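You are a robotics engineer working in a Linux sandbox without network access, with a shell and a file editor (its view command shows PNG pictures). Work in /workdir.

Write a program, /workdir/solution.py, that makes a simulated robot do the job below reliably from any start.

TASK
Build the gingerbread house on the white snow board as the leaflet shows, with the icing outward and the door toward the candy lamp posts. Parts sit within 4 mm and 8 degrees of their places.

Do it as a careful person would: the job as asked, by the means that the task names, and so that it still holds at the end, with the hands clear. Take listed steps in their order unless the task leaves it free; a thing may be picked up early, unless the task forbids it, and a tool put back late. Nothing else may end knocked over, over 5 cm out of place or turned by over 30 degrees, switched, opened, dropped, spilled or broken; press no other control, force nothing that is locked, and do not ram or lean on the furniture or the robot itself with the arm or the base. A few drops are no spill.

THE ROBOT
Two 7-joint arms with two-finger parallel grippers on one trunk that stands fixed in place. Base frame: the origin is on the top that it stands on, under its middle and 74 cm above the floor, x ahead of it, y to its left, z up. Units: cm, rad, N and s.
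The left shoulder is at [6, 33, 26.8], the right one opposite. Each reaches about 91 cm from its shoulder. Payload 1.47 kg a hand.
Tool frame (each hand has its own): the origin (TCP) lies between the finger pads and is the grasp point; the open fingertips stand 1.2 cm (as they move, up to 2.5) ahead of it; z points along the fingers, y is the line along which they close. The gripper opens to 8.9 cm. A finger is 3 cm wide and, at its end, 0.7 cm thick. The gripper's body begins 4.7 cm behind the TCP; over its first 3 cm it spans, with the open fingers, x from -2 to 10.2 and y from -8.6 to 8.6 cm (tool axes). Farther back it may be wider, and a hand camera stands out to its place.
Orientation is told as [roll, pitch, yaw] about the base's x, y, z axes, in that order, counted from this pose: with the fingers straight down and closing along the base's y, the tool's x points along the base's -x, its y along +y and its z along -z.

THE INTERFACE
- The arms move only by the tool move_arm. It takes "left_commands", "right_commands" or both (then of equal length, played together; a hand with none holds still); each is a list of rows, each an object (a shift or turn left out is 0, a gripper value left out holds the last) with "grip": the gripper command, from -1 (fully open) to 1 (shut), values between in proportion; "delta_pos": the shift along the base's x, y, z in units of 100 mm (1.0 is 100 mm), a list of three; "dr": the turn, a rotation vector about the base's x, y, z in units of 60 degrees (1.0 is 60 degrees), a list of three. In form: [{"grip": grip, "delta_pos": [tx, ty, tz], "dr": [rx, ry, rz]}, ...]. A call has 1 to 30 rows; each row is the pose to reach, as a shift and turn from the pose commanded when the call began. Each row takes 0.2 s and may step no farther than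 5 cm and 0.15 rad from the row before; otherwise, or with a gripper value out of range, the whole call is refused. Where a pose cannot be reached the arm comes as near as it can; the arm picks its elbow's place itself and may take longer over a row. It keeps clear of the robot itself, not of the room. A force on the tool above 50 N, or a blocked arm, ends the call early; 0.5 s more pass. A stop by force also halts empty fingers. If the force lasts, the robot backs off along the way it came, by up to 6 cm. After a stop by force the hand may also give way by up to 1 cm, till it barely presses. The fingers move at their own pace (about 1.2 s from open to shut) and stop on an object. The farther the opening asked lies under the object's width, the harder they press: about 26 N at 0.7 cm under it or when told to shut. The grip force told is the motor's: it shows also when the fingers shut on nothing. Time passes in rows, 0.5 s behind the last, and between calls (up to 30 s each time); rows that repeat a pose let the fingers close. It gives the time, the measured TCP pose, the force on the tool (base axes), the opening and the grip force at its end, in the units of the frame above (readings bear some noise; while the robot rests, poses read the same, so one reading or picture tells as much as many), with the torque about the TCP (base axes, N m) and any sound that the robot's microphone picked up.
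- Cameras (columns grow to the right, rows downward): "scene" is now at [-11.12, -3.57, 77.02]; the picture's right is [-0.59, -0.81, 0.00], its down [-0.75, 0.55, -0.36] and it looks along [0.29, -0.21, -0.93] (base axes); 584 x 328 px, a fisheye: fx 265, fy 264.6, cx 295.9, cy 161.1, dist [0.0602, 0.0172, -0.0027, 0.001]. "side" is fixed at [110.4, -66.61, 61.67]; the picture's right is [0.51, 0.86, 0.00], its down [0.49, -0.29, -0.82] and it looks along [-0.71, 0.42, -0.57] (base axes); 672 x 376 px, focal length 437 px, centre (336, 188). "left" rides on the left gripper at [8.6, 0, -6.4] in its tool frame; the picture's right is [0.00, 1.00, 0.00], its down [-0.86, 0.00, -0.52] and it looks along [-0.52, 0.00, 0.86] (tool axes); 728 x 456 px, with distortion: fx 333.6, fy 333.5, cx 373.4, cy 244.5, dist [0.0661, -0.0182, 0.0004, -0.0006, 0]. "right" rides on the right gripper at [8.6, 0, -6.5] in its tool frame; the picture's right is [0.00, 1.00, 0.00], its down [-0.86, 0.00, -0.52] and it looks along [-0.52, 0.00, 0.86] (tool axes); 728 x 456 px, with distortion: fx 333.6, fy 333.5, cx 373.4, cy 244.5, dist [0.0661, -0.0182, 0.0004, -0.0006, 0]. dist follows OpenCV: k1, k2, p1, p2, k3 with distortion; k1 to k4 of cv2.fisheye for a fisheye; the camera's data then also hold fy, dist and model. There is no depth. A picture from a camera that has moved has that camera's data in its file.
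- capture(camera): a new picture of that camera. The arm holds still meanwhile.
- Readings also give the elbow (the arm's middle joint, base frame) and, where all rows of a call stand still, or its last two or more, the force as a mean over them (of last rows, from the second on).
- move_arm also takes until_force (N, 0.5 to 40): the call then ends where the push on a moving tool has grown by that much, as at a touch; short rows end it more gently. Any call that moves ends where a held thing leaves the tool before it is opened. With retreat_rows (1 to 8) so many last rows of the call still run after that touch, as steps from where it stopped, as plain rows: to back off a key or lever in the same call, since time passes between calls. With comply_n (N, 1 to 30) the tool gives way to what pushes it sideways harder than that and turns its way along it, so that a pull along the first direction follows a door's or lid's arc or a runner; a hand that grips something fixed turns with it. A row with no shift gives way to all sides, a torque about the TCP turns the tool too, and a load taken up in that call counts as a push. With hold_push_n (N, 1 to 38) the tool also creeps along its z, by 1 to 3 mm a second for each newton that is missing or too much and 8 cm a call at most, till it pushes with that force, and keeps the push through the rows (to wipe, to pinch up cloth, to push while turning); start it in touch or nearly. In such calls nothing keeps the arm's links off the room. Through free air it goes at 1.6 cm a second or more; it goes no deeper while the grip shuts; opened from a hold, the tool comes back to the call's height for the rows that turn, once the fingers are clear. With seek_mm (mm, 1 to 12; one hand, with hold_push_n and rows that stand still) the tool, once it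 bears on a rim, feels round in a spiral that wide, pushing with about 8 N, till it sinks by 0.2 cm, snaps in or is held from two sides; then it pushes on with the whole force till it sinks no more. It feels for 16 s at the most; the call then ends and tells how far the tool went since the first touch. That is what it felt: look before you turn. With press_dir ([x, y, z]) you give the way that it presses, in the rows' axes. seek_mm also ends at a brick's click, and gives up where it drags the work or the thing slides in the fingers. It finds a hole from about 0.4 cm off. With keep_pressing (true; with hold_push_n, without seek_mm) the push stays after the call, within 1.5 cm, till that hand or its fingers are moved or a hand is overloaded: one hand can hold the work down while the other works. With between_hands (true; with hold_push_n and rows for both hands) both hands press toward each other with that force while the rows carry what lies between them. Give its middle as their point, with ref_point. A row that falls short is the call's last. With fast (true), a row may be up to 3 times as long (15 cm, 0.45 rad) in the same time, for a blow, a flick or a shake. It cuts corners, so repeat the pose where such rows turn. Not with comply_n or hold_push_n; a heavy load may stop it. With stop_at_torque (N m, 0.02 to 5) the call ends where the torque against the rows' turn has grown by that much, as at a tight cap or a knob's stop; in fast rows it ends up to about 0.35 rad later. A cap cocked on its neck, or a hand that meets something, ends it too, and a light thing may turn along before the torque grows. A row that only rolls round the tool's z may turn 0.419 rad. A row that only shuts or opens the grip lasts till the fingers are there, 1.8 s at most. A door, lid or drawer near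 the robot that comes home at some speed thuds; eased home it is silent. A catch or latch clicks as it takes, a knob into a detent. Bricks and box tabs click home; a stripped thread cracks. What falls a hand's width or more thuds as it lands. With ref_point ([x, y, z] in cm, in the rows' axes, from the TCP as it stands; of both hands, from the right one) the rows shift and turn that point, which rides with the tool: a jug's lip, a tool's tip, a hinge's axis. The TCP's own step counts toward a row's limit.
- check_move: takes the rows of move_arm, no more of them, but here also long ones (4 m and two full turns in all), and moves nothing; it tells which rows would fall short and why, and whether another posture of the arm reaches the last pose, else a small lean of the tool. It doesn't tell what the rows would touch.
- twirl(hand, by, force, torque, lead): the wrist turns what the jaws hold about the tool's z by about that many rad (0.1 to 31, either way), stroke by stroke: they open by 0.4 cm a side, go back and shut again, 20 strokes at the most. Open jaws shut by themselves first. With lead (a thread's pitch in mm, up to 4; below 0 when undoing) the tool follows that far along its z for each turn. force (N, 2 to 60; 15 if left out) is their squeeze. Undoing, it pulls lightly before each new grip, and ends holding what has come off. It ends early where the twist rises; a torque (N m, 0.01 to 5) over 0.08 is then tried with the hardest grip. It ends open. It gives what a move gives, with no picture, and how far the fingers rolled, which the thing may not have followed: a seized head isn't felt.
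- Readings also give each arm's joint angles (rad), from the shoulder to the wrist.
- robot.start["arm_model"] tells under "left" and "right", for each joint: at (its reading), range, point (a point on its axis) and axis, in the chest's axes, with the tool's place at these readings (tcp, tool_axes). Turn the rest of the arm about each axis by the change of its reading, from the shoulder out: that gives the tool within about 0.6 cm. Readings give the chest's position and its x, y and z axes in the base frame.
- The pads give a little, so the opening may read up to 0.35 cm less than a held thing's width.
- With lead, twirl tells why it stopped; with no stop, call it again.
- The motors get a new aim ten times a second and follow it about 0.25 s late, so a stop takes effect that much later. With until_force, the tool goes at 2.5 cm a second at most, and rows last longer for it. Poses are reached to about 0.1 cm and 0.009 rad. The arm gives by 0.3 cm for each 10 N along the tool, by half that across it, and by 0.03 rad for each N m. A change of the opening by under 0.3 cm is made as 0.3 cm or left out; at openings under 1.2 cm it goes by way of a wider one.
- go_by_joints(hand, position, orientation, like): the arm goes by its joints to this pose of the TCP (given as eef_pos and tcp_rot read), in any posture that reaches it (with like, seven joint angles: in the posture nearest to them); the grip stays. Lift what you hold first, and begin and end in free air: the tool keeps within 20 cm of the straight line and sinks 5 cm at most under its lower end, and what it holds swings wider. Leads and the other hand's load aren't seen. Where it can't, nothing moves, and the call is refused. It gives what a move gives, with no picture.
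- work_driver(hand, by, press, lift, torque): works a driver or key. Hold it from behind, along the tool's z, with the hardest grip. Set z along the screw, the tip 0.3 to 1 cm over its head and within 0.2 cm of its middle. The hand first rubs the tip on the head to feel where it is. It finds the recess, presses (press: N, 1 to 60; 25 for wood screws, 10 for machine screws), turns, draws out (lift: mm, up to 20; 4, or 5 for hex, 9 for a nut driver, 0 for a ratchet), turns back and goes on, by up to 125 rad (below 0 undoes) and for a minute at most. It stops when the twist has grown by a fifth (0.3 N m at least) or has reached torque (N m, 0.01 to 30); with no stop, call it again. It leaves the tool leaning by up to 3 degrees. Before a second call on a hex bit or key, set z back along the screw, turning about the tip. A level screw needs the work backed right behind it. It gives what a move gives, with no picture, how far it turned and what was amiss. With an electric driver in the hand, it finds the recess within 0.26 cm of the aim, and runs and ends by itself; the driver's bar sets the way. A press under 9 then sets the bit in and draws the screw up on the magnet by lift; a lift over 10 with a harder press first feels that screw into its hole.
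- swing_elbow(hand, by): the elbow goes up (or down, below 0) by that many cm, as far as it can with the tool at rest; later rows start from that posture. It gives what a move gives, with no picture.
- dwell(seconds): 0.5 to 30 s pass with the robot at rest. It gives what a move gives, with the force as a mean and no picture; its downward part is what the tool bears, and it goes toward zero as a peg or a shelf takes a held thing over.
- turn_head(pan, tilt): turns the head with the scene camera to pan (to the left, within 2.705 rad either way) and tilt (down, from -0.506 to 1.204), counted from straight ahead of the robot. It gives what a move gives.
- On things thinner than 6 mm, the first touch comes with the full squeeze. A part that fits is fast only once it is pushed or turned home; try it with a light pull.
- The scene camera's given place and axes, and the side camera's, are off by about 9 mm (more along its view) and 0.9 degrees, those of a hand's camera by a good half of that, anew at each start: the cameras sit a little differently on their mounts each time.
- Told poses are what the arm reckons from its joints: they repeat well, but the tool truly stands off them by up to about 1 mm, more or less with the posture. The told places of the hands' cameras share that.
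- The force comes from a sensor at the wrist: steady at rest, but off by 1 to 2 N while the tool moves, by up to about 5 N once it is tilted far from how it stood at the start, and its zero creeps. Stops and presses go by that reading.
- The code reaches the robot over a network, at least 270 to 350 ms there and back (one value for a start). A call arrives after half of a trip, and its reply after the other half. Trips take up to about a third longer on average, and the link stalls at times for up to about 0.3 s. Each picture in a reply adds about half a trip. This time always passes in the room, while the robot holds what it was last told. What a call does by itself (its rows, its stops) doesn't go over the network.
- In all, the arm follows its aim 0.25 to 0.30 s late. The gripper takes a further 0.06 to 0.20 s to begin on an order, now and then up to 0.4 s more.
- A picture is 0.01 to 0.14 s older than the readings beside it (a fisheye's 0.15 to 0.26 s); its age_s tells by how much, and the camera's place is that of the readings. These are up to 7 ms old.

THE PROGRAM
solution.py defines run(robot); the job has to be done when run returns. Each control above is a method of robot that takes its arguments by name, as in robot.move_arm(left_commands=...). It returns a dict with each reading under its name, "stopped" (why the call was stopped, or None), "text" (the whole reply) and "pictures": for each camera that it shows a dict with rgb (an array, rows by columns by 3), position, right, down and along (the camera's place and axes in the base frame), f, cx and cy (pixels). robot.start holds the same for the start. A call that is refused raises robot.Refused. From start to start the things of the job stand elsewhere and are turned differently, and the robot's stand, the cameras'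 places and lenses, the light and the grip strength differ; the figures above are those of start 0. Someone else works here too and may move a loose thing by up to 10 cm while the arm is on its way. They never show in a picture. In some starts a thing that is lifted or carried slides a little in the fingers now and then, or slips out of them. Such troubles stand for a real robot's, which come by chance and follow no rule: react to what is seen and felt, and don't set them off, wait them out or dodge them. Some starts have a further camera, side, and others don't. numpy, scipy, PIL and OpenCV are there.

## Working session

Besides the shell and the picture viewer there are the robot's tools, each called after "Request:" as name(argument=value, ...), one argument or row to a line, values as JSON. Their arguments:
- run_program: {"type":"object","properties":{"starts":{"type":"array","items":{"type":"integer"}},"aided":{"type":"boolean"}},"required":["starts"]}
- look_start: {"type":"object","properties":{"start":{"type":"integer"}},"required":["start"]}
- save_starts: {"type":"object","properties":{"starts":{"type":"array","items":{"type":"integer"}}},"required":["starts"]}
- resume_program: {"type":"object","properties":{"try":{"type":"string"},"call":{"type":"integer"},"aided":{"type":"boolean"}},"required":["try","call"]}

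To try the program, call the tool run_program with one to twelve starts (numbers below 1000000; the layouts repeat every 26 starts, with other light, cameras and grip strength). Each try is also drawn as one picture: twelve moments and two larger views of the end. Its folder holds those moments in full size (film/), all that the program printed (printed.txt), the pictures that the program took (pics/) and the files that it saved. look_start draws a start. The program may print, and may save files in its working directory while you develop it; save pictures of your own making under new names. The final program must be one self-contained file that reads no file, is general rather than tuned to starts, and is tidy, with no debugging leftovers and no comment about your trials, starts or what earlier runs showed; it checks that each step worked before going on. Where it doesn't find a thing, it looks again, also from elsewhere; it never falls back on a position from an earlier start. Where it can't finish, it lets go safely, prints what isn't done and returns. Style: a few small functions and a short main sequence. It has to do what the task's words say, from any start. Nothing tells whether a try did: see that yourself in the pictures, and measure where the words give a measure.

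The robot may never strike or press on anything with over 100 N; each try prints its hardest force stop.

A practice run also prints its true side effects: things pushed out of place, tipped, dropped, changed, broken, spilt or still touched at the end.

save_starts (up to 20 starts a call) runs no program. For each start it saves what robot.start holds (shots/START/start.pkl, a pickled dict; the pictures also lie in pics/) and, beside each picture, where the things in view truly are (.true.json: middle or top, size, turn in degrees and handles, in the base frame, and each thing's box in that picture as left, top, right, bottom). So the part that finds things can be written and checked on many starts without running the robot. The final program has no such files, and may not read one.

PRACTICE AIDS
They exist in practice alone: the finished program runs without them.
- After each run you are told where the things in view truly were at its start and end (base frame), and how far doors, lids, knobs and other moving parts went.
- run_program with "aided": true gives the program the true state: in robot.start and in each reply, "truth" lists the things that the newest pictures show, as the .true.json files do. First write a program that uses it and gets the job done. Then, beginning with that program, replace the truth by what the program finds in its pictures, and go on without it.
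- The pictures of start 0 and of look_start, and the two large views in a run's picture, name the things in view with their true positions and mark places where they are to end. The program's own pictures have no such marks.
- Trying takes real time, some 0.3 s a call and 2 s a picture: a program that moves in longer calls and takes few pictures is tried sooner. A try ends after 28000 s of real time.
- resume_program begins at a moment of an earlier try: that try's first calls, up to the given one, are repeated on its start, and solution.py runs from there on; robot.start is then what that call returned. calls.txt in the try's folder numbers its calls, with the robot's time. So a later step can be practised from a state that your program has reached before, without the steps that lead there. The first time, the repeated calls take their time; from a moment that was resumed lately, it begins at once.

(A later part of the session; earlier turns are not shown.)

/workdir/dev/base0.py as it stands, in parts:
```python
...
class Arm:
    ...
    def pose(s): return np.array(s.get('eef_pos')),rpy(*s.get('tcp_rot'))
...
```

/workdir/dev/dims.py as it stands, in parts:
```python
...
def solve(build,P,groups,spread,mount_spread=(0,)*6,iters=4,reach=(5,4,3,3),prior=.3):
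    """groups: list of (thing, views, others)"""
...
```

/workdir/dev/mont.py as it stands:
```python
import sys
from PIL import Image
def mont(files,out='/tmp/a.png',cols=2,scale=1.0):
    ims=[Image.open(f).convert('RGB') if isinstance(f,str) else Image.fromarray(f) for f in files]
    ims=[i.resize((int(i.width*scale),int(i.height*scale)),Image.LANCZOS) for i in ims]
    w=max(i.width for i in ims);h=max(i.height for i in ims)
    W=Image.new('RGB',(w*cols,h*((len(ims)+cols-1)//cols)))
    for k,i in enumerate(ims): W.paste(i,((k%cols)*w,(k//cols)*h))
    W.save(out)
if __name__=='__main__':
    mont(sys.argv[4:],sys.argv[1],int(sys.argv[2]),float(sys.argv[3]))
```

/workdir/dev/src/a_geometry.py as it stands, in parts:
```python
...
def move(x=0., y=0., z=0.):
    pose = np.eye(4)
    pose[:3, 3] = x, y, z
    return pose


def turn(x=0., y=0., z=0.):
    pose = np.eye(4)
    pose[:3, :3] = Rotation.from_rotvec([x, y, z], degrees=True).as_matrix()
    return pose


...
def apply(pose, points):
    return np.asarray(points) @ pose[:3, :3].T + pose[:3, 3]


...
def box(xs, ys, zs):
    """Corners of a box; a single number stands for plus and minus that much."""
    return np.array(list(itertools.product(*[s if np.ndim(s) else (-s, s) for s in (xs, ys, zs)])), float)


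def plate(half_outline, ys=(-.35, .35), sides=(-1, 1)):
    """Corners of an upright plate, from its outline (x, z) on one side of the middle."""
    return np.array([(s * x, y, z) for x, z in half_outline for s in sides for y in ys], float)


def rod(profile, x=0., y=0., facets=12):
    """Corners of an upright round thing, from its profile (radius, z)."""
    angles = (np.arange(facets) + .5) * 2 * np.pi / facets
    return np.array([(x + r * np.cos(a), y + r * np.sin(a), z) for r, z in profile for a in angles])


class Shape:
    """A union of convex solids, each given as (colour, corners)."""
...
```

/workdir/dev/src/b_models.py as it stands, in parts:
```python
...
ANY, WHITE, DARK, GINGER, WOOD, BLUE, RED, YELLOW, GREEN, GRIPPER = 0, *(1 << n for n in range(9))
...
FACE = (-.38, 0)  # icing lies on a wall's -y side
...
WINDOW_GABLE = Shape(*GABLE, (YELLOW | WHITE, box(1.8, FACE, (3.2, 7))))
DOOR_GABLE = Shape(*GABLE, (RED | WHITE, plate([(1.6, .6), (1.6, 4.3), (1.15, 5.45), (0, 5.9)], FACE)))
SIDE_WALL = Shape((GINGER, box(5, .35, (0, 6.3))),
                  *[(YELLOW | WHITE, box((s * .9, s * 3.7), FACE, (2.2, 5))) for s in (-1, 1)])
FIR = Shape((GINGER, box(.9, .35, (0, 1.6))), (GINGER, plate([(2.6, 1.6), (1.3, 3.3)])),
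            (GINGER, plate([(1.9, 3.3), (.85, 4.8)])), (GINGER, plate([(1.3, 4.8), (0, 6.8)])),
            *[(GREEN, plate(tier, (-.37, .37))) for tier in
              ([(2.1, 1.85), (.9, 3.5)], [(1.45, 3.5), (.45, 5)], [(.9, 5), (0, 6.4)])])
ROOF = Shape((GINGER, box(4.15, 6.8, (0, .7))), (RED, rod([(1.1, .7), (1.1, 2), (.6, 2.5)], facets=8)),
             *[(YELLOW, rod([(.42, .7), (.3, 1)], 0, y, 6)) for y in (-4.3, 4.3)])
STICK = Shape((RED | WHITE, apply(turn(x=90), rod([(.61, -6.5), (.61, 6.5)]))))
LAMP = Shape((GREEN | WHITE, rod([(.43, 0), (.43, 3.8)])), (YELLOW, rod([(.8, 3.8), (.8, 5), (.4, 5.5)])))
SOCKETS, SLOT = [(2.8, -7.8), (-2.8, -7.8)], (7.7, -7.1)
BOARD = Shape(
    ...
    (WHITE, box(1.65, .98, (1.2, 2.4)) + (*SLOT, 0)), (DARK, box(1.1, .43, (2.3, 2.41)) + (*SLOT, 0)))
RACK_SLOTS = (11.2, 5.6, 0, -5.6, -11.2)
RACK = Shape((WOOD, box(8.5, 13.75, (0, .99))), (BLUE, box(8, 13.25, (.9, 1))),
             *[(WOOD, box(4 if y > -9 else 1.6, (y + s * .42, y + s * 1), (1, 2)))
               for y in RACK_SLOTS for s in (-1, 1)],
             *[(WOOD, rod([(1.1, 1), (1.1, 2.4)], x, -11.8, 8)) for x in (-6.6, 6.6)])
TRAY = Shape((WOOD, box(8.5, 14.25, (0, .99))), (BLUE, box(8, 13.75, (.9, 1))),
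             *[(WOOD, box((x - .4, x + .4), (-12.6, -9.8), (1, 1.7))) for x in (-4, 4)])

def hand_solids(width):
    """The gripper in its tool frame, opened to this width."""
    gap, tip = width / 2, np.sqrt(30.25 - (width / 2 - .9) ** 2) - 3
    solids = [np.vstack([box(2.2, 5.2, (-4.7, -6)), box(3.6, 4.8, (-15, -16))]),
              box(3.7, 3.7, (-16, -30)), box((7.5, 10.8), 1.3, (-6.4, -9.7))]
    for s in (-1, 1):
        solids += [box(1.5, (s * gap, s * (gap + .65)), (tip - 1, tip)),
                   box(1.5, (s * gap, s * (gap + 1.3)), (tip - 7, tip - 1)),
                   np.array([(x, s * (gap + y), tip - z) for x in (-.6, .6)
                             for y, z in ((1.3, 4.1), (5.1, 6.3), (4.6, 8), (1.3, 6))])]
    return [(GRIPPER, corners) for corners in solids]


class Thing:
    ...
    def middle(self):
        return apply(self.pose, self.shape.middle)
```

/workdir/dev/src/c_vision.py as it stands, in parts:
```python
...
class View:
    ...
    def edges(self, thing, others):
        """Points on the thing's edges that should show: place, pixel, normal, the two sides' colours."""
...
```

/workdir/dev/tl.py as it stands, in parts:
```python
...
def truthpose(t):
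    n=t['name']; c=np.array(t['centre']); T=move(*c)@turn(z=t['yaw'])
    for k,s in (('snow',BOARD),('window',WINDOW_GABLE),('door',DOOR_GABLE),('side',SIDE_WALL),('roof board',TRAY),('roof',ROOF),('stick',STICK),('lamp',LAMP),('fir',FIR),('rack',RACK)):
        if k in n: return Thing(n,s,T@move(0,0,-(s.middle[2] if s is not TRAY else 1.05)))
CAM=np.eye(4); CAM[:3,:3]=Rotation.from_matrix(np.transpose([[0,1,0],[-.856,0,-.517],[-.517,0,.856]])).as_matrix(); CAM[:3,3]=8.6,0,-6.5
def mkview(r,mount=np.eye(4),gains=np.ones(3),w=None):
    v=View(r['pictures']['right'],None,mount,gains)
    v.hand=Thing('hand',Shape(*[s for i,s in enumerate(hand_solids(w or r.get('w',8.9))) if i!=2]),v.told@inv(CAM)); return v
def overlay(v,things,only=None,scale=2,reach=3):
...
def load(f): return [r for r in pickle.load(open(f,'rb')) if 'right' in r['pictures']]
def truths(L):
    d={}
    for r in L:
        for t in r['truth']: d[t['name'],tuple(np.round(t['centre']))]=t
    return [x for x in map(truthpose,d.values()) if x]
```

View /tmp/a.png

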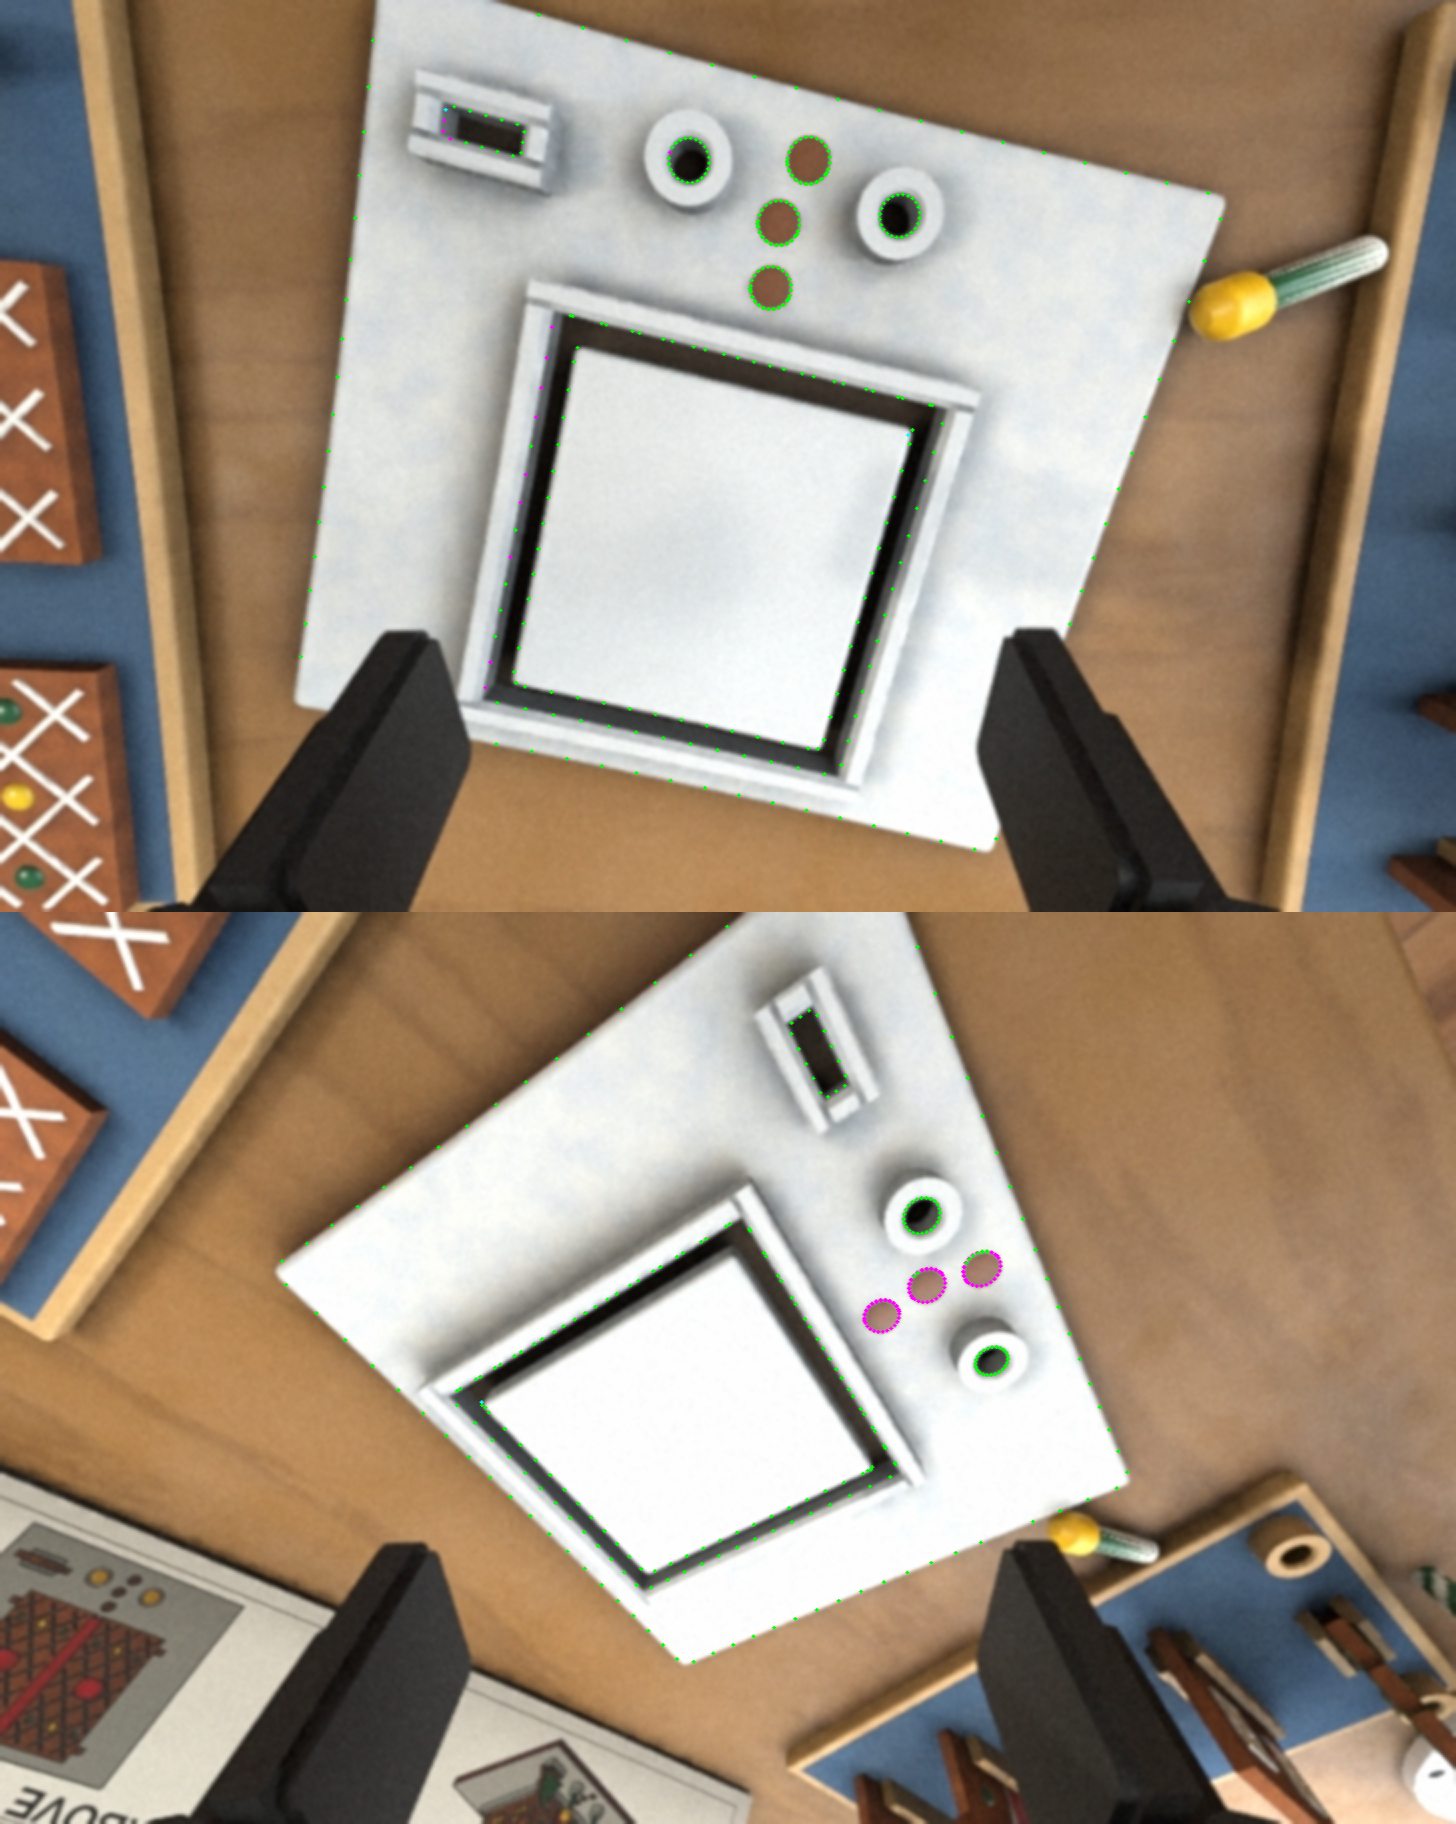

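```bash
cd /workdir/dev; python3 - <<'E'
s=open('src/b_models.py').read()
a=s.index('SOCKETS, SLOT'); b=s.index('RACK_SLOTS =')
s=s[:a]+'''SOCKETS, SLOT = [(2.8, -7.8), (-2.8, -7.8)], (8, -7.2)
BOARD = Shape(
    (WHITE, bevelled((-11.48, 11.48), (-10.48, 10.48), (.8, 1.2))), (ANY, box(11.48, 10.48, (0, .8))),
    (DARK, box(5.53, (-3.33, 8.33), (1.2, 2.18))), (WHITE, bevelled((-4.75, 4.75), (-2.54, 7.54), (1.2, 2.45))),
    *[(WHITE, bevelled(xs, (-4.1, 9.1), (1.2, 2.38))) for xs in ((-6.35, -5.53), (5.53, 6.35))],
    *[(WHITE, bevelled((-6.35, 6.35), ys, (1.2, 2.38))) for ys in ((-4.1, -3.33), (8.33, 9.1))],
    *[(GINGER, rod([(.59, 1.1), (.59, 1.22)], *at)) for at in ((0, -5.4), (.2, -7.1), (-.2, -8.8))],
    *[(WHITE, rod([(1.1, 1.2), (1.1, 2.28)], *at)) for at in SOCKETS],
    *[(DARK, rod([(.53, 2), (.53, 2.29)], *at)) for at in SOCKETS],
    (WHITE, box(1.8, 1.15, (1.2, 2.19)) + (*SLOT, 0)), (DARK, box(1.01, .38, (2, 2.2)) + (*SLOT, 0)))
'''+s[b:]
open('src/b_models.py','w').write(s)
s=open('src/a_geometry.py').read()
s=s.replace('''def plate(''','''def bevelled(xs, ys, zs):
    """Corners of a box with bevelled top edges."""
    inward = np.array([.2, -.2])
    return np.vstack([box(xs, ys, (zs[0], zs[1] - .2)), box(xs + inward, ys + inward, zs)])


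def plate(''')
open('src/a_geometry.py','w').write(s)
E
cat >> tl.py <<'E'
def calibrated(f,n=7,a=0):
    L=load(f); T=truths(L[:max(n,4)] if '007' in f else L); V=[mkview(r) for r in L[a:n]]; b=[t for t in T if t.shape is BOARD][0]
    fit(b,V,[],(1,1,0,0,0,3),(16,10,6,3,3),(1,)*6); m=inv(V[0].told)@V[0].pose
    return L,T,m
E
cat > t3.py <<'E'
from dims import *
import sys
D=[]
for f in sorted(glob.glob('../runs/009*/log.pkl')):
    L,T,m=calibrated(f); D.append((T,[mkview(r,m) for r in L[:11]]))
L,T,m=calibrated('../runs/004_start0/log.pkl',11,6); D.append((T,[mkview(r,m) for r in L[6:]]))
def groups(shape,ok=lambda t:True): return [(t,V,[o for o in T if o is not t]) for T,V in D for t in T if t.shape is shape and ok(t)]
def ns(P): return type('P',(),P)
def gable(p): return [(GINGER,box(p.w,p.t,(0,p.h))),(GINGER,plate([(p.w,p.h),(p.ex,p.ez),(0,p.H)],(-p.t,p.t)))]+[(GINGER,plate([(p.ex,p.ez),(p.ax,p.az),(p.bx,p.bz),(p.cx,p.cz)],(-p.t,p.t),[s])) for s in (-1,1)]
Pg=dict(w=5.5,t=.35,h=4,ex=6.9,ez=5.2,H=11,ax=7.7,az=6.1,bx=7.35,bz=6.4,cx=6.55,cz=5.5)
F=(-.4,0); SP=(.5,.5,0,2,0,2)
solve(lambda P:gable(p:=ns(P))+[(YELLOW|WHITE,box(p.wx,F,(p.w0,p.w1)))],{**Pg,'wx':1.8,'w0':3.2,'w1':7},groups(WINDOW_GABLE),SP)
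solve(lambda P:gable(p:=ns(P))+[(RED|WHITE,plate([(p.dx,.6),(p.dx,p.d0),(p.dx2,p.d1),(0,p.d2)],F))],{**Pg,'dx':1.6,'d0':4.3,'dx2':1.15,'d1':5.45,'d2':5.9},groups(DOOR_GABLE),SP)
solve(lambda P:[(GINGER,box((p:=ns(P)).w,p.t,(0,p.H)))]+[(YELLOW|WHITE,box((s*p.x0,s*p.x1),F,(p.z0,p.z1))) for s in (-1,1)],dict(w=5,t=.35,H=6.3,x0=.9,x1=3.7,z0=2.2,z1=5),groups(SIDE_WALL),SP)
def fir(P):
    p=ns(P); ys=(-p.t,p.t); yg=(-p.t-.02,p.t+.02)
    return [(GINGER,box(p.w,p.t,(0,p.z1))),(GINGER,plate([(p.a1,p.z1),(p.b1,p.z2)],ys)),(GINGER,plate([(p.a2,p.z2),(p.b2,p.z3)],ys)),(GINGER,plate([(p.a3,p.z3),(0,p.H)],ys)),
      (GREEN,plate([(p.g1,p.h1),(p.k1,p.h2)],yg)),(GREEN,plate([(p.g2,p.h2),(p.k2,p.h3)],yg)),(GREEN,plate([(p.g3,p.h3),(0,p.h4)],yg))]
solve(fir,dict(w=.9,t=.35,z1=1.6,a1=2.6,b1=1.3,z2=3.3,a2=1.9,b2=.85,z3=4.8,a3=1.3,H=6.8,g1=2.1,h1=1.85,k1=1,h2=3.4,g2=1.5,k2=.65,h3=4.7,g3=1.05,h4=6.4),groups(FIR),SP,iters=6,reach=(5,4,4,3,3,3))
solve(lambda P:[(GINGER,box((p:=ns(P)).x,p.y,(0,p.t))),(RED,rod([(p.r0,.69),(p.r1,p.z1),(p.r2,p.z2)]))]+[(YELLOW,rod([(p.cr,.69),(p.cr*.7,p.cz)],0,s*p.cy,8)) for s in (-1,1)],dict(x=4.15,y=6.8,t=.7,r0=1.1,r1=1.05,z1=2,r2=.6,z2=2.5,cr=.45,cz=1,cy=4.3),groups(ROOF,lambda t:abs(t.pose[2,3]-1.05)<.1),(.5,.5,.05,0,0,2),iters=6,reach=(8,6,4,3,3,3))
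solve(lambda P:[(RED|WHITE,apply(turn(x=90),rod([((p:=ns(P)).r,-p.l),(p.r,p.l)])))],dict(r=.61,l=6.5),groups(STICK),(.5,.5,.3,0,0,2))
G=groups(LAMP,lambda t:t.pose[2,3]>-.1)
solve(lambda P:[(GREEN|WHITE,rod([((p:=ns(P)).r,0),(p.r,p.z0)])),(YELLOW,rod([(p.R,p.z0),(p.R,p.z1),(p.r2,p.z2)]))],dict(r=.43,z0=3.8,R=.8,z1=5,r2=.4,z2=5.5),G,(.5,.5,0,0,0,0))
def rack(P):
    p=ns(P); return [(WOOD,box(8.5,13.75,(0,p.z-.01))),(BLUE,box(p.x,p.y,(.5,p.z)))]+[(WOOD,box(p.l if y>-9 else p.lf,(y+s*p.y0,y+s*p.y1),(.9,p.h))) for y in RACK_SLOTS for s in (-1,1)]+[(WOOD,rod([(p.r,.9),(p.r,p.hs)],s*p.sx,p.sy,8)) for s in (-1,1)]
solve(rack,dict(z=1,x=8,y=13.25,l=4,lf=1.6,y0=.42,y1=1,h=2,r=1.1,hs=2.4,sx=6.6,sy=-11.8),groups(RACK),(.5,.5,0,0,0,2),iters=5,reach=(6,5,4,3,3))
def tray(P):
    p=ns(P); return [(WOOD,box(8.5,14.25,(0,p.z-.01))),(BLUE,box(p.x,p.y,(.5,p.z)))]+[(WOOD,box((s*p.x0,s*p.x1),(p.y0,p.y1),(.9,p.h))) for s in (-1,1)]
solve(tray,dict(z=1,x=8,y=13.75,x0=3.6,x1=4.4,y0=-12.6,y1=-9.8,h=1.7),groups(TRAY),(.5,.5,0,0,0,2),iters=5,reach=(8,6,4,3,3))
T,V=D[-1]
mont([overlay(V[i],T) for i in (6,9)],'/tmp/a.png',1)
E
python3 t3.py | grep -v "^[0-2] "
```

```text
3 0.671 0.023
{'w': (5.471, 0.009), 't': (0.333, 0.003), 'h': (3.892, 0.026), 'ex': (7.087, 0.013), 'ez': (5.223, 0.013), 'H': (11.19, 0.017), 'ax': (7.731, 0.011), 'az': (6.002, 0.016), 'bx': (7.234, 0.01), 'bz': (6.403, 0.013), 'cx': (6.514, 0.017), 'cz': (5.712, 0.025), 'wx': (1.817, 0.012), 'w0': (3.094, 0.024), 'w1': (6.841, 0.014)}
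3 0.666 0.043
{'w': (5.459, 0.008), 't': (0.342, 0.003), 'h': (3.896, 0.022), 'ex': (7.093, 0.013), 'ez': (5.248, 0.012), 'H': (11.207, 0.013), 'ax': (7.717, 0.011), 'az': (6.006, 0.017), 'bx': (7.235, 0.01), 'bz': (6.423, 0.015), 'cx': (6.461, 0.045), 'cz': (5.685, 0.043), 'dx': (1.631, 0.015), 'd0': (4.618, 0.083), 'dx2': (1.193, 0.039), 'd1': (5.592, 0.037), 'd2': (6.126, 0.027)}
3 0.661 0.003
{'w': (4.967, 0.004), 't': (0.339, 0.002), 'H': (6.164, 0.005), 'x0': (0.98, 0.015), 'x1': (3.61, 0.014), 'z0': (2.112, 0.033), 'z1': (4.926, 0.014)}
3 0.404 0.162
4 0.392 0.177
5 0.398 0.134
{'w': (0.977, 0.053), 't': (0.343, 0.004), 'z1': (1.523, 0.021), 'a1': (2.586, 0.011), 'b1': (0.973, 0.11), 'z2': (3.262, 0.039), 'a2': (1.982, 0.014), 'b2': (0.781, 0.069), 'z3': (4.86, 0.027), 'a3': (1.381, 0.013), 'H': (6.707, 0.018), 'g1': (2.361, 0.054), 'h1': (1.589, 0.035), 'k1': (0.911, 0.112), 'h2': (3.832, 0.132), 'g2': (1.36, 0.055), 'k2': (0.708, 0.031), 'h3': (5.722, 0.036), 'g3': (0.542, 0.04), 'h4': (6.462, 0.046)}
3 0.658 0.021
4 0.633 0.015
5 0.656 0.017
{'x': (4.138, 0.006), 'y': (6.79, 0.006), 't': (0.637, 0.011), 'r0': (1.034, 0.007), 'r1': (0.99, 0.011), 'z1': (1.933, 0.029), 'r2': (0.633, 0.064), 'z2': (2.337, 0.06), 'cr': (0.437, 0.006), 'cz': (0.863, 0.022), 'cy': (4.199, 0.008)}
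3 0.51 0.0
{'r': (0.609, 0.007), 'l': (6.454, 0.013)}
3 0.509 0.051
{'r': (0.494, 0.007), 'z0': (3.956, 0.015), 'R': (0.801, 0.004), 'z1': (4.97, 0.016), 'r2': (0.363, 0.264), 'z2': (5.174, 0.17)}
3 0.503 0.02
4 0.5 0.014
{'z': (0.948, 0.007), 'x': (7.89, 0.004), 'y': (13.143, 0.006), 'l': (4.025, 0.006), 'lf': (1.614, 0.01), 'y0': (0.534, 0.005), 'y1': (1.002, 0.004), 'h': (2.276, 0.01), 'r': (1.144, 0.009), 'hs': (2.191, 0.018), 'sx': (6.592, 0.011), 'sy': (-11.797, 0.009)}
3 0.442 0.024
4 0.441 0.012
{'z': (0.898, 0.012), 'x': (7.886, 0.006), 'y': (13.653, 0.01), 'x0': (3.631, 0.019), 'x1': (4.371, 0.015), 'y0': (-12.668, 0.014), 'y1': (-9.727, 0.013), 'h': (1.987, 0.038)}
```

View /tmp/a.png

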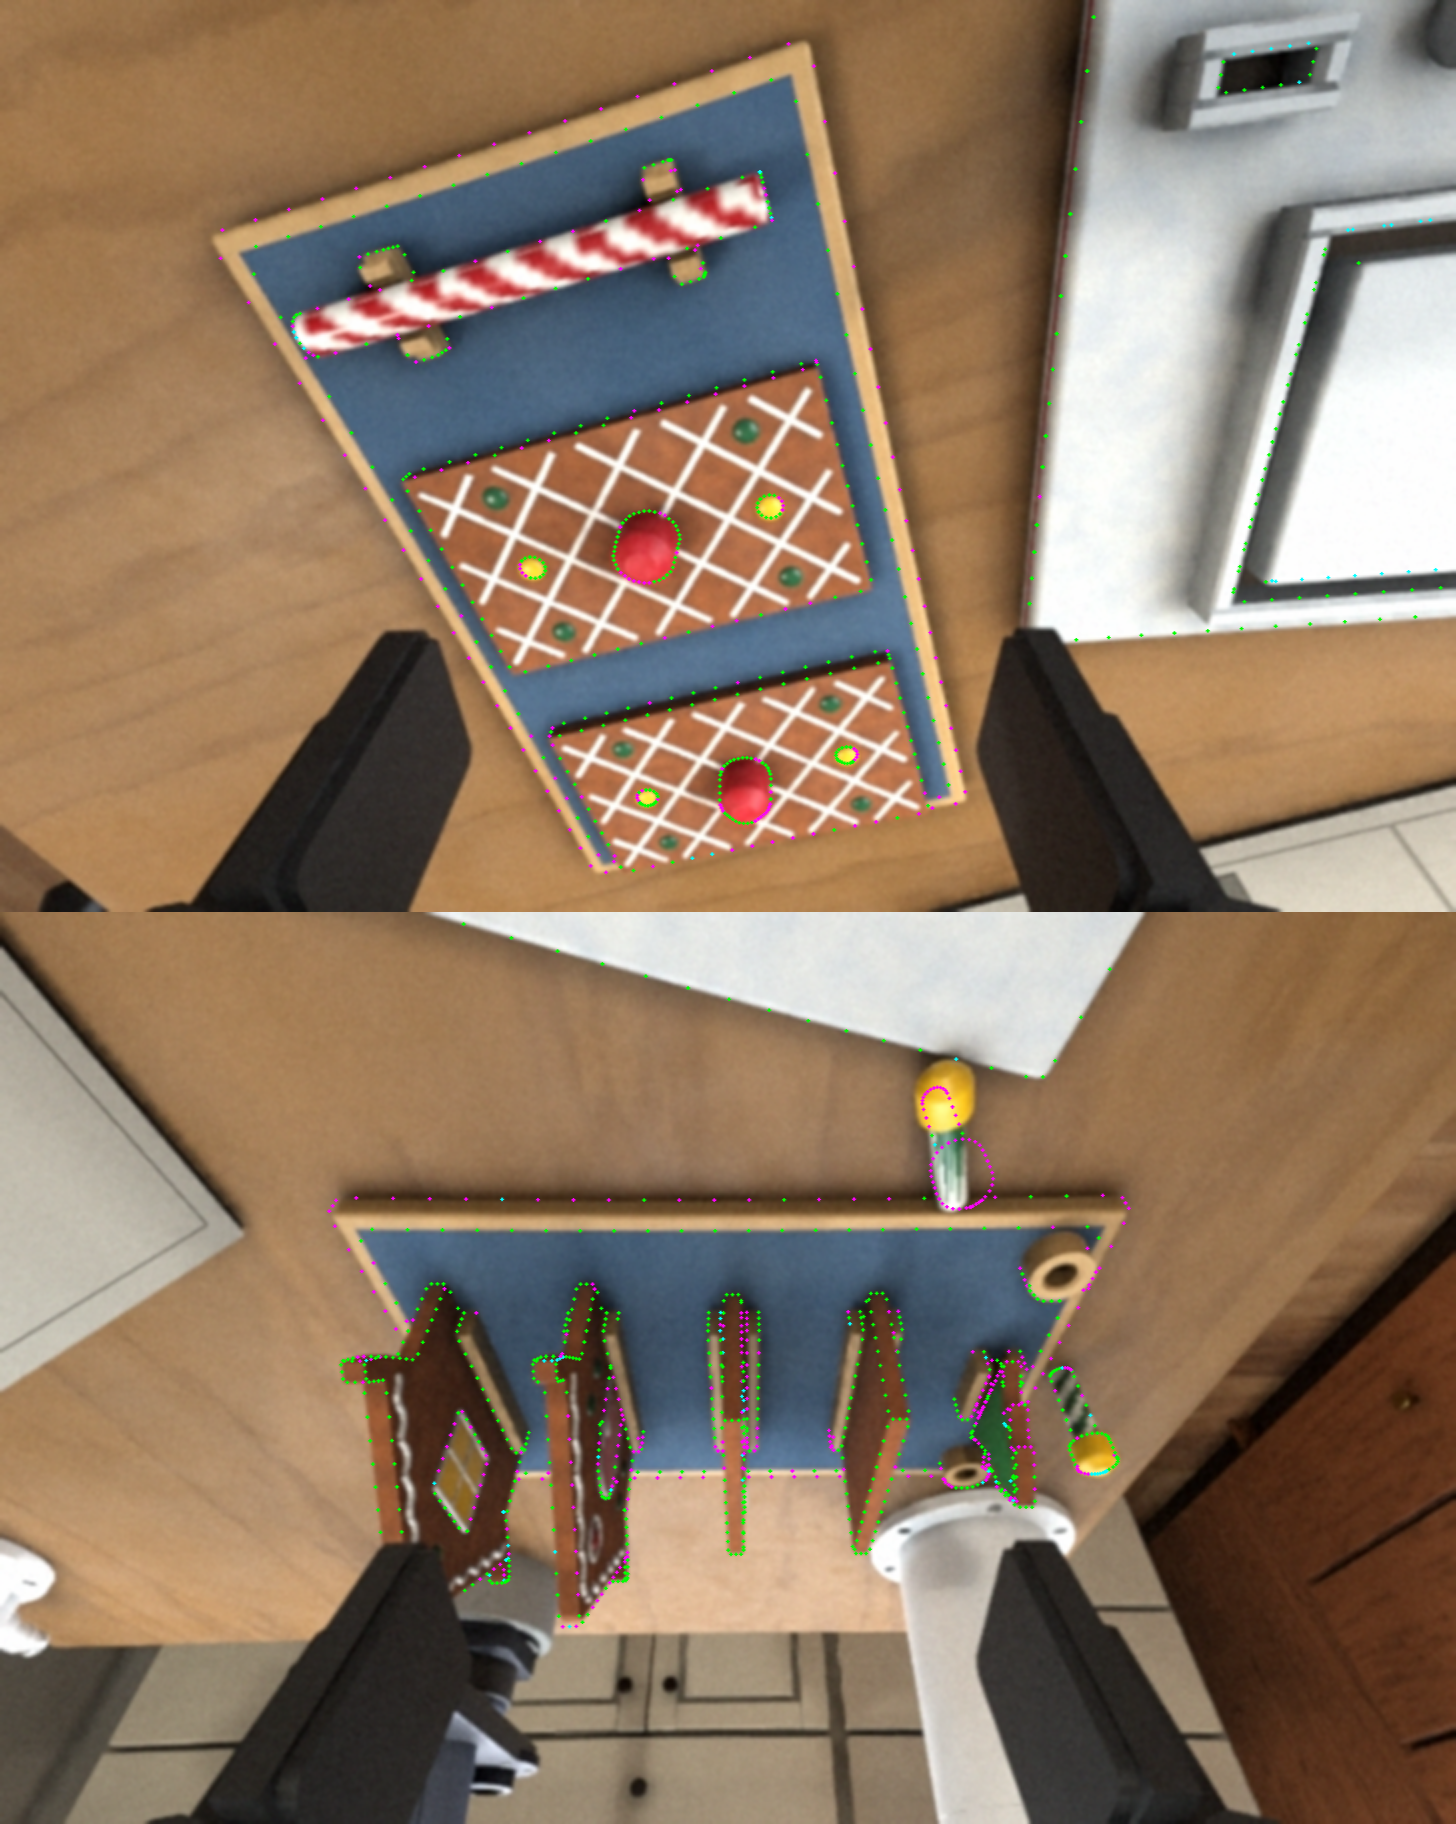

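```bash
cd /workdir/dev; python3 - <<'E'
s=open('src/b_models.py').read()
a=s.index('FACE = '); b=s.index('def hand_solids')
s=s[:a]+'''FACE = (-.4, 0)  # icing lies on a wall's -y side
GABLE = [(GINGER, box(5.48, .345, (0, 3.95))), (GINGER, plate([(5.48, 3.95), (7.09, 5.29), (.3, 11)]))] + [
    (GINGER, plate([(7.09, 5.29), (7.72, 6.06), (7.24, 6.47), (6.58, 5.69)], sides=[s])) for s in (-1, 1)]
WINDOW_GABLE = Shape(*GABLE, (YELLOW | WHITE, box(1.8, FACE, (3.2, 6.9))))
DOOR_GABLE = Shape(*GABLE, (RED | WHITE, plate([(1.6, .6), (1.6, 4.7), (1.15, 5.65), (0, 6.15)], FACE)))
SIDE_WALL = Shape((GINGER, box(4.98, .345, (0, 6.28))),
                  *[(YELLOW | WHITE, box((s, s * 3.6), FACE, (2.25, 5))) for s in (-1, 1)])
FIR = Shape((GINGER, box(.9, .345, (0, 1.6))), (GINGER, plate([(2.6, 1.6), (1.25, 3.3)])),
            (GINGER, plate([(2, 3.3), (.8, 4.9)])), (GINGER, plate([(1.4, 4.9), (0, 6.8)])),
            (GREEN | GINGER, plate([(1.9, 1.9), (0, 6.3)], (-.36, .36))))
ROOF = Shape((GINGER, box(4.14, 6.79, (0, .7))), (RED, rod([(1.04, .69), (1.02, 2), (.6, 2.48)])),
             *[(YELLOW, rod([(.44, .69), (.3, .93)], 0, y, 8)) for y in (-4.2, 4.2)])
STICK = Shape((RED | WHITE, apply(turn(x=90), rod([(.61, -6.48), (.61, 6.48)]))))
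LAMP = Shape((GREEN | WHITE, rod([(.5, 0), (.5, 4.05)])), (YELLOW, rod([(.81, 4.05), (.81, 5.05), (.35, 5.5)])))
SOCKETS, SLOT = [(2.8, -7.8), (-2.8, -7.8)], (8, -7.2)
BOARD = Shape(
    (WHITE, bevelled((-11.48, 11.48), (-10.48, 10.48), (.85, 1.26))), (ANY, box(11.48, 10.48, (0, .85))),
    (DARK, box(5.53, (-3.33, 8.33), (1.2, 2.24))), (WHITE, bevelled((-4.75, 4.75), (-2.54, 7.54), (1.2, 2.5))),
    *[(WHITE, bevelled(xs, (-4.1, 9.1), (1.2, 2.44))) for xs in ((-6.35, -5.53), (5.53, 6.35))],
    *[(WHITE, bevelled((-6.35, 6.35), ys, (1.2, 2.44))) for ys in ((-4.1, -3.33), (8.33, 9.1))],
    *[(GINGER, rod([(.59, 1.1), (.59, 1.28)], *at)) for at in ((0, -5.4), (.2, -7.1), (-.2, -8.8))],
    *[(WHITE, rod([(1.1, 1.2), (1.1, 2.34)], *at)) for at in SOCKETS],
    *[(DARK, rod([(.53, 2), (.53, 2.35)], *at)) for at in SOCKETS],
    (WHITE, box(1.8, 1.15, (1.2, 2.24)) + (*SLOT, 0)), (DARK, box(1.01, .38, (2, 2.25)) + (*SLOT, 0)))
RACK_SLOTS = (11.2, 5.6, 0, -5.6, -11.2)
RACK = Shape((WOOD, box(8.5, 13.75, (0, .99))), (BLUE, box(7.9, 13.15, (.5, 1))),
             *[(WOOD, box(4 if y > -9 else 1.6, (y + s * .5, y + s), (.9, 2.33)))
               for y in RACK_SLOTS for s in (-1, 1)],
             *[(WOOD, rod([(1.15, .9), (1.15, 2.25)], x, -11.8, 8)) for x in (-6.6, 6.6)])
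TRAY = Shape((WOOD, box(8.5, 14.25, (0, .99))), (BLUE, box(7.9, 13.65, (.5, 1))),
             *[(WOOD, box((x - .4, x + .4), (-12.7, -9.7), (.9, 2.05))) for x in (-4, 4)])


'''+s[b:]
open('src/b_models.py','w').write(s)
E
python3 -c "
import json;d=json.load(open('/workdir/shots/0/pics/000_side.true.json'));print({k:(v if k!='things' else v[0]) for k,v in d.items()})"
cat > t4.py <<'E'
from tl import *
for s in range(100,112):
    f=f'../runs/007_start{s}/log.pkl'; L,T,m=calibrated(f,3); b=[t for t in T if t.shape is BOARD][0]
    V=[mkview(r,m,w=2.5) for r in L[-3:]]
    S=lambda side:move(0,2.5,12.45)@turn(y=40*side)@move(4.45*side)
    P=[Thing('wg',WINDOW_GABLE,move(0,7.93,1.2)@turn(z=180)),Thing('dg',DOOR_GABLE,move(0,-2.93,1.2)),Thing('s1',SIDE_WALL,move(5.14,2.5,1.2)@turn(z=90)),Thing('s2',SIDE_WALL,move(-5.14,2.5,1.2)@turn(z=-90)),Thing('r1',ROOF,S(1)),Thing('r2',ROOF,S(-1)),Thing('st',STICK,move(0,2.5,13))]
    G=[p.pose for p in P]
    for p in P: p.pose=b.pose@p.pose
    print(s,np.round(fit(b,V,P,(.3,.3,0,0,0,1)),2),end=' ')
    for k in (0,1):
      for p,g in zip(P,G):
        q=fit(p,V,[b]+[o for o in P if o is not p],(.3,.3,.3,3,3,3))
        if k and p.name in 'r1 r2 st dg': print(p.name,round(q[0],2),apply(inv(b.pose),p.middle()),end=' ')
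    tr=[t for t in L[-2]['truth'] if any(k in t['name'] for k in ('d roof','stick','door'))]; B=truthpose([t for t in L[-2]['truth'] if 'snow' in t['name']][0]).pose
    print('\n      truth',*[(t['name'][-5:],apply(inv(B),t['centre']).round(2).tolist(),t['tilt']) for t in tr])
    if s==100: mont([overlay(V[i],P+[b]) for i in (1,2)],'/tmp/a.png',1)
E
python3 t4.py
```

```text
{'time_s': 0.0, 'things': {'name': 'white snow board', 'centre': [50.2, -19.8, 1.2], 'size': [23.0, 21.0, 2.4], 'yaw': -14.0, 'tilt': 0, 'foot_top_z': [0.0, 2.4], 'box': [318, 183, 443, 265]}}
100 [  0.79 481.  ] dg 0.68 [-0.   -2.94  6.84] r1 0.7 [ 4.12  2.56 10.7 ] r2 0.47 [-4.07  2.6  10.73] st 0.53 [-0.14  2.63 13.05] 
      truth ('gable', [0.0, -2.9, 6.75], 0) (' roof', [-4.19, 2.56, 10.75], 40) (' roof', [4.11, 2.55, 10.75], 40) ('stick', [0.01, 2.6, 13.15], 90)
101 [  0.78 480.  ] dg 0.75 [-0.06 -2.94  6.74] r1 0.66 [ 4.09  2.5  10.69] r2 0.61 [-4.15  2.44 10.69] st 0.44 [-0.11  2.42 13.09] 
      truth ('gable', [0.0, -2.91, 6.75], 0) (' roof', [-4.14, 2.45, 10.75], 40) (' roof', [4.19, 2.45, 10.75], 40) ('stick', [0.01, 2.5, 13.15], 90)
102 [  0.76 490.  ] dg 0.72 [-0.04 -2.92  6.71] r1 0.72 [ 4.09  2.44 10.66] r2 0.06 [-4.19  2.62 10.59] st 0.04 [ 0.    2.51 13.02] 
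      truth ('gable', [0.06, -3.0, 6.75], 0) (' roof', [22.78, 2.9, 2.35], 0) (' roof', [4.18, 2.42, 10.75], 40) ('stick', [-6.43, 2.37, 7.85], 90)
103 [  0.75 439.  ] dg 0.78 [ 0.   -2.96  6.72] r1 0.64 [ 4.15  2.6  10.65] r2 0.54 [-4.08  2.61 10.66] st 0.47 [-0.03  2.64 13.06] 
      truth ('gable', [0.05, -2.92, 6.75], 0) (' roof', [-4.09, 2.57, 10.75], 40) (' roof', [4.14, 2.55, 10.75], 40) ('stick', [0.02, 2.51, 13.15], 90)
104 [  0.77 470.  ] dg 0.7 [-0.03 -2.98  6.76] r1 0.68 [ 4.1   2.61 10.67] r2 0.45 [-4.14  2.54 10.7 ] st 0.39 [-0.03  2.48 13.1 ] 
      truth ('gable', [0.02, -2.98, 6.75], 0) (' roof', [-4.15, 2.57, 10.75], 40) (' roof', [4.08, 2.67, 10.75], 40) ('stick', [-0.02, 2.57, 13.15], 90)
105 [  0.77 494.  ] dg 0.66 [ 0.01 -2.92  6.75] r1 0.66 [ 4.12  2.57 10.67] r2 0.08 [-4.26  2.25 10.6 ] st 0.06 [-0.19  2.5  13.13] 
      truth ('gable', [0.0, -3.0, 6.75], 0) (' roof', [9.49, 11.94, 2.45], 3) (' roof', [4.12, 2.45, 10.75], 40) ('stick', [-6.49, 2.47, 7.85], 90)
106 [  0.75 453.  ] dg 0.69 [-0.01 -2.93  6.73] r1 0.68 [ 4.13  2.55 10.71] r2 0.55 [-4.09  2.67 10.66] st 0.37 [-0.05  2.45 12.96] 
      truth ('gable', [0.03, -3.01, 6.75], 0) (' roof', [-4.1, 2.67, 10.75], 40) (' roof', [4.16, 2.55, 10.75], 40) ('stick', [0.04, 2.4, 13.15], 90)
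107 [  0.7 467. ] dg 0.68 [-0.06 -2.87  6.71] r1 0.67 [ 4.07  2.26 10.69] r2 0.58 [-4.11  2.38 10.68] st 0.41 [-0.08  2.27 13.09] 
      truth ('gable', [-0.06, -3.0, 6.75], 0) (' roof', [-4.18, 2.32, 10.75], 40) (' roof', [4.13, 2.29, 10.75], 40) ('stick', [-0.07, 2.41, 13.15], 90)
108 [  0.77 447.  ] dg 0.78 [-0.03 -2.85  6.71] r1 0.72 [ 4.13  2.48 10.69] r2 0.5 [-4.11  2.49 10.63] st 0.44 [ 0.02  2.56 13.16] 
      truth ('gable', [-0.05, -2.9, 6.75], 0) (' roof', [-4.07, 2.52, 10.75], 40) (' roof', [4.14, 2.49, 10.75], 40) ('stick', [0.03, 2.5, 13.15], 90)
109 [  0.69 412.  ] dg 0.77 [-0.06 -2.9   6.71] r1 0.54 [ 4.1   2.58 10.65] r2 0.54 [-4.16  2.64 10.64] st 0.41 [-0.21  2.58 12.94] 
      truth ('gable', [-0.07, -3.03, 6.75], 0) (' roof', [-4.26, 2.5, 10.75], 40) (' roof', [4.04, 2.5, 10.75], 40) ('stick', [-0.12, 2.45, 13.15], 90)
110 [  0.78 312.  ] dg 0.63 [ 0.01 -3.55  6.76] r1 0.08 [ 4.27  2.5  10.44] r2 0.14 [-3.99  2.48 10.44] st 0.06 [ 0.01  2.5  12.89] 
      truth ('gable', [0.03, -3.6, 6.75], 7) (' roof', [23.01, 17.41, 2.35], 0) (' roof', [-7.72, 0.33, 8.75], 14) ('stick', [2.13, 2.08, 5.95], 62)
111 [  0.73 480.  ] dg 0.71 [-0.06 -2.88  6.74] r1 0.66 [ 4.11  2.48 10.68] r2 0.08 [-4.17  2.27 10.46] st 0.43 [-0.25  2.61 12.86] 
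      truth ('gable', [0.05, -2.9, 6.75], 0) (' roof', [20.93, 11.51, 2.35], 0) (' roof', [4.17, 2.52, 10.75], 40) ('stick', [-0.24, 2.69, 12.85], 90)
```

```bash
cd /workdir/dev; sed -i 's/T@move(0,0,-(s.middle\[2\] if s is not TRAY else 1.05)))/T@move(0,0,-(0 if s is STICK else t["size"][2]\/2))) if s not in (BOARD,RACK,TRAY) else Thing(n,s,move(*c[:2])@turn(z=t["yaw"]))/' tl.py
python3 - <<'E'
s=open('tl.py').read()
s=s.replace("        if k in n: return","        if k in n and abs(c[2]-t['size'][2]/2-1.05)<.02: T[2,3]-=.05\n        if k in n: return")
open('tl.py','w').write(s)
E
grep -h -A3 -E "goal" ../runs/006*/printed.txt | grep -E "roof|goal" | cut -c1-220 | tail -14; ls ../runs
python3 t3.py | grep "^{" | cut -c1-330 | sed -n '1p;3p;5p;7p;8p;9p'
python3 - <<'E'
from tl import *
def crop(r,x,y,w=182,h=114,s=4): return cv2.resize(r['pictures']['right']['rgb'][y:y+h,x:x+w],None,fx=s,fy=s,interpolation=cv2.INTER_CUBIC)
L=load('../runs/007_start100/log.pkl')
mont([crop(L[53],260,230),crop(L[54],364,150,364,228,2),crop(L[55],182,50,364,228,2),crop(L[22],300,130,364,228,2)],'/tmp/a.png',2)
E
```

```text
003_start13
004_start0
005_start1
006_start1
006_start4
006_start5
006_start6
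006_start7
006_start9
007_start100
007_start101
007_start102
007_start103
007_start104
007_start105
007_start106
007_start107
007_start108
007_start109
007_start110
007_start111
008_start0
008_start115
009_start0
009_start209
009_start215
009_start216
009_start218
009_start221
009_start223
009_start226
009_start227
009_start229
{'w': (5.467, 0.009), 't': (0.333, 0.003), 'h': (3.949, 0.027), 'ex': (7.092, 0.013), 'ez': (5.286, 0.013), 'H': (11.255, 0.017), 'ax': (7.734, 0.011), 'az': (6.066, 0.016), 'bx': (7.236, 0.01), 'bz': (6.467, 0.014), 'cx': (6.484, 0.041), 'cz': (5.742, 0.046), 'wx': (1.819, 0.013), 'w0': (3.163, 0.024), 'w1': (6.908, 0.014)}
{'w': (4.965, 0.004), 't': (0.339, 0.002), 'H': (6.281, 0.005), 'x0': (0.975, 0.015), 'x1': (3.617, 0.014), 'z0': (2.225, 0.032), 'z1': (5.041, 0.013)}
{'x': (4.148, 0.005), 'y': (6.786, 0.006), 't': (0.625, 0.01), 'r0': (1.037, 0.007), 'r1': (0.99, 0.011), 'z1': (1.932, 0.032), 'r2': (0.673, 0.067), 'z2': (2.298, 0.061), 'cr': (0.453, 0.006), 'cz': (0.85, 0.017), 'cy': (4.198, 0.006)}
{'r': (0.467, 0.007), 'z0': (4.059, 0.015), 'R': (0.803, 0.004), 'z1': (5.065, 0.016), 'r2': (0.562, 0.3), 'z2': (5.157, 0.3)}
{'z': (1.026, 0.007), 'x': (7.89, 0.004), 'y': (13.148, 0.006), 'l': (4.025, 0.006), 'lf': (1.613, 0.01), 'y0': (0.538, 0.005), 'y1': (1.003, 0.004), 'h': (2.354, 0.01), 'r': (1.144, 0.009), 'hs': (2.271, 0.018), 'sx': (6.591, 0.011), 'sy': (-11.805, 0.009)}
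{'z': (1.031, 0.013), 'x': (7.886, 0.006), 'y': (13.651, 0.01), 'x0': (3.614, 0.026), 'x1': (4.389, 0.021), 'y0': (-12.66, 0.014), 'y1': (-9.721, 0.014), 'h': (2.093, 0.04)}
```

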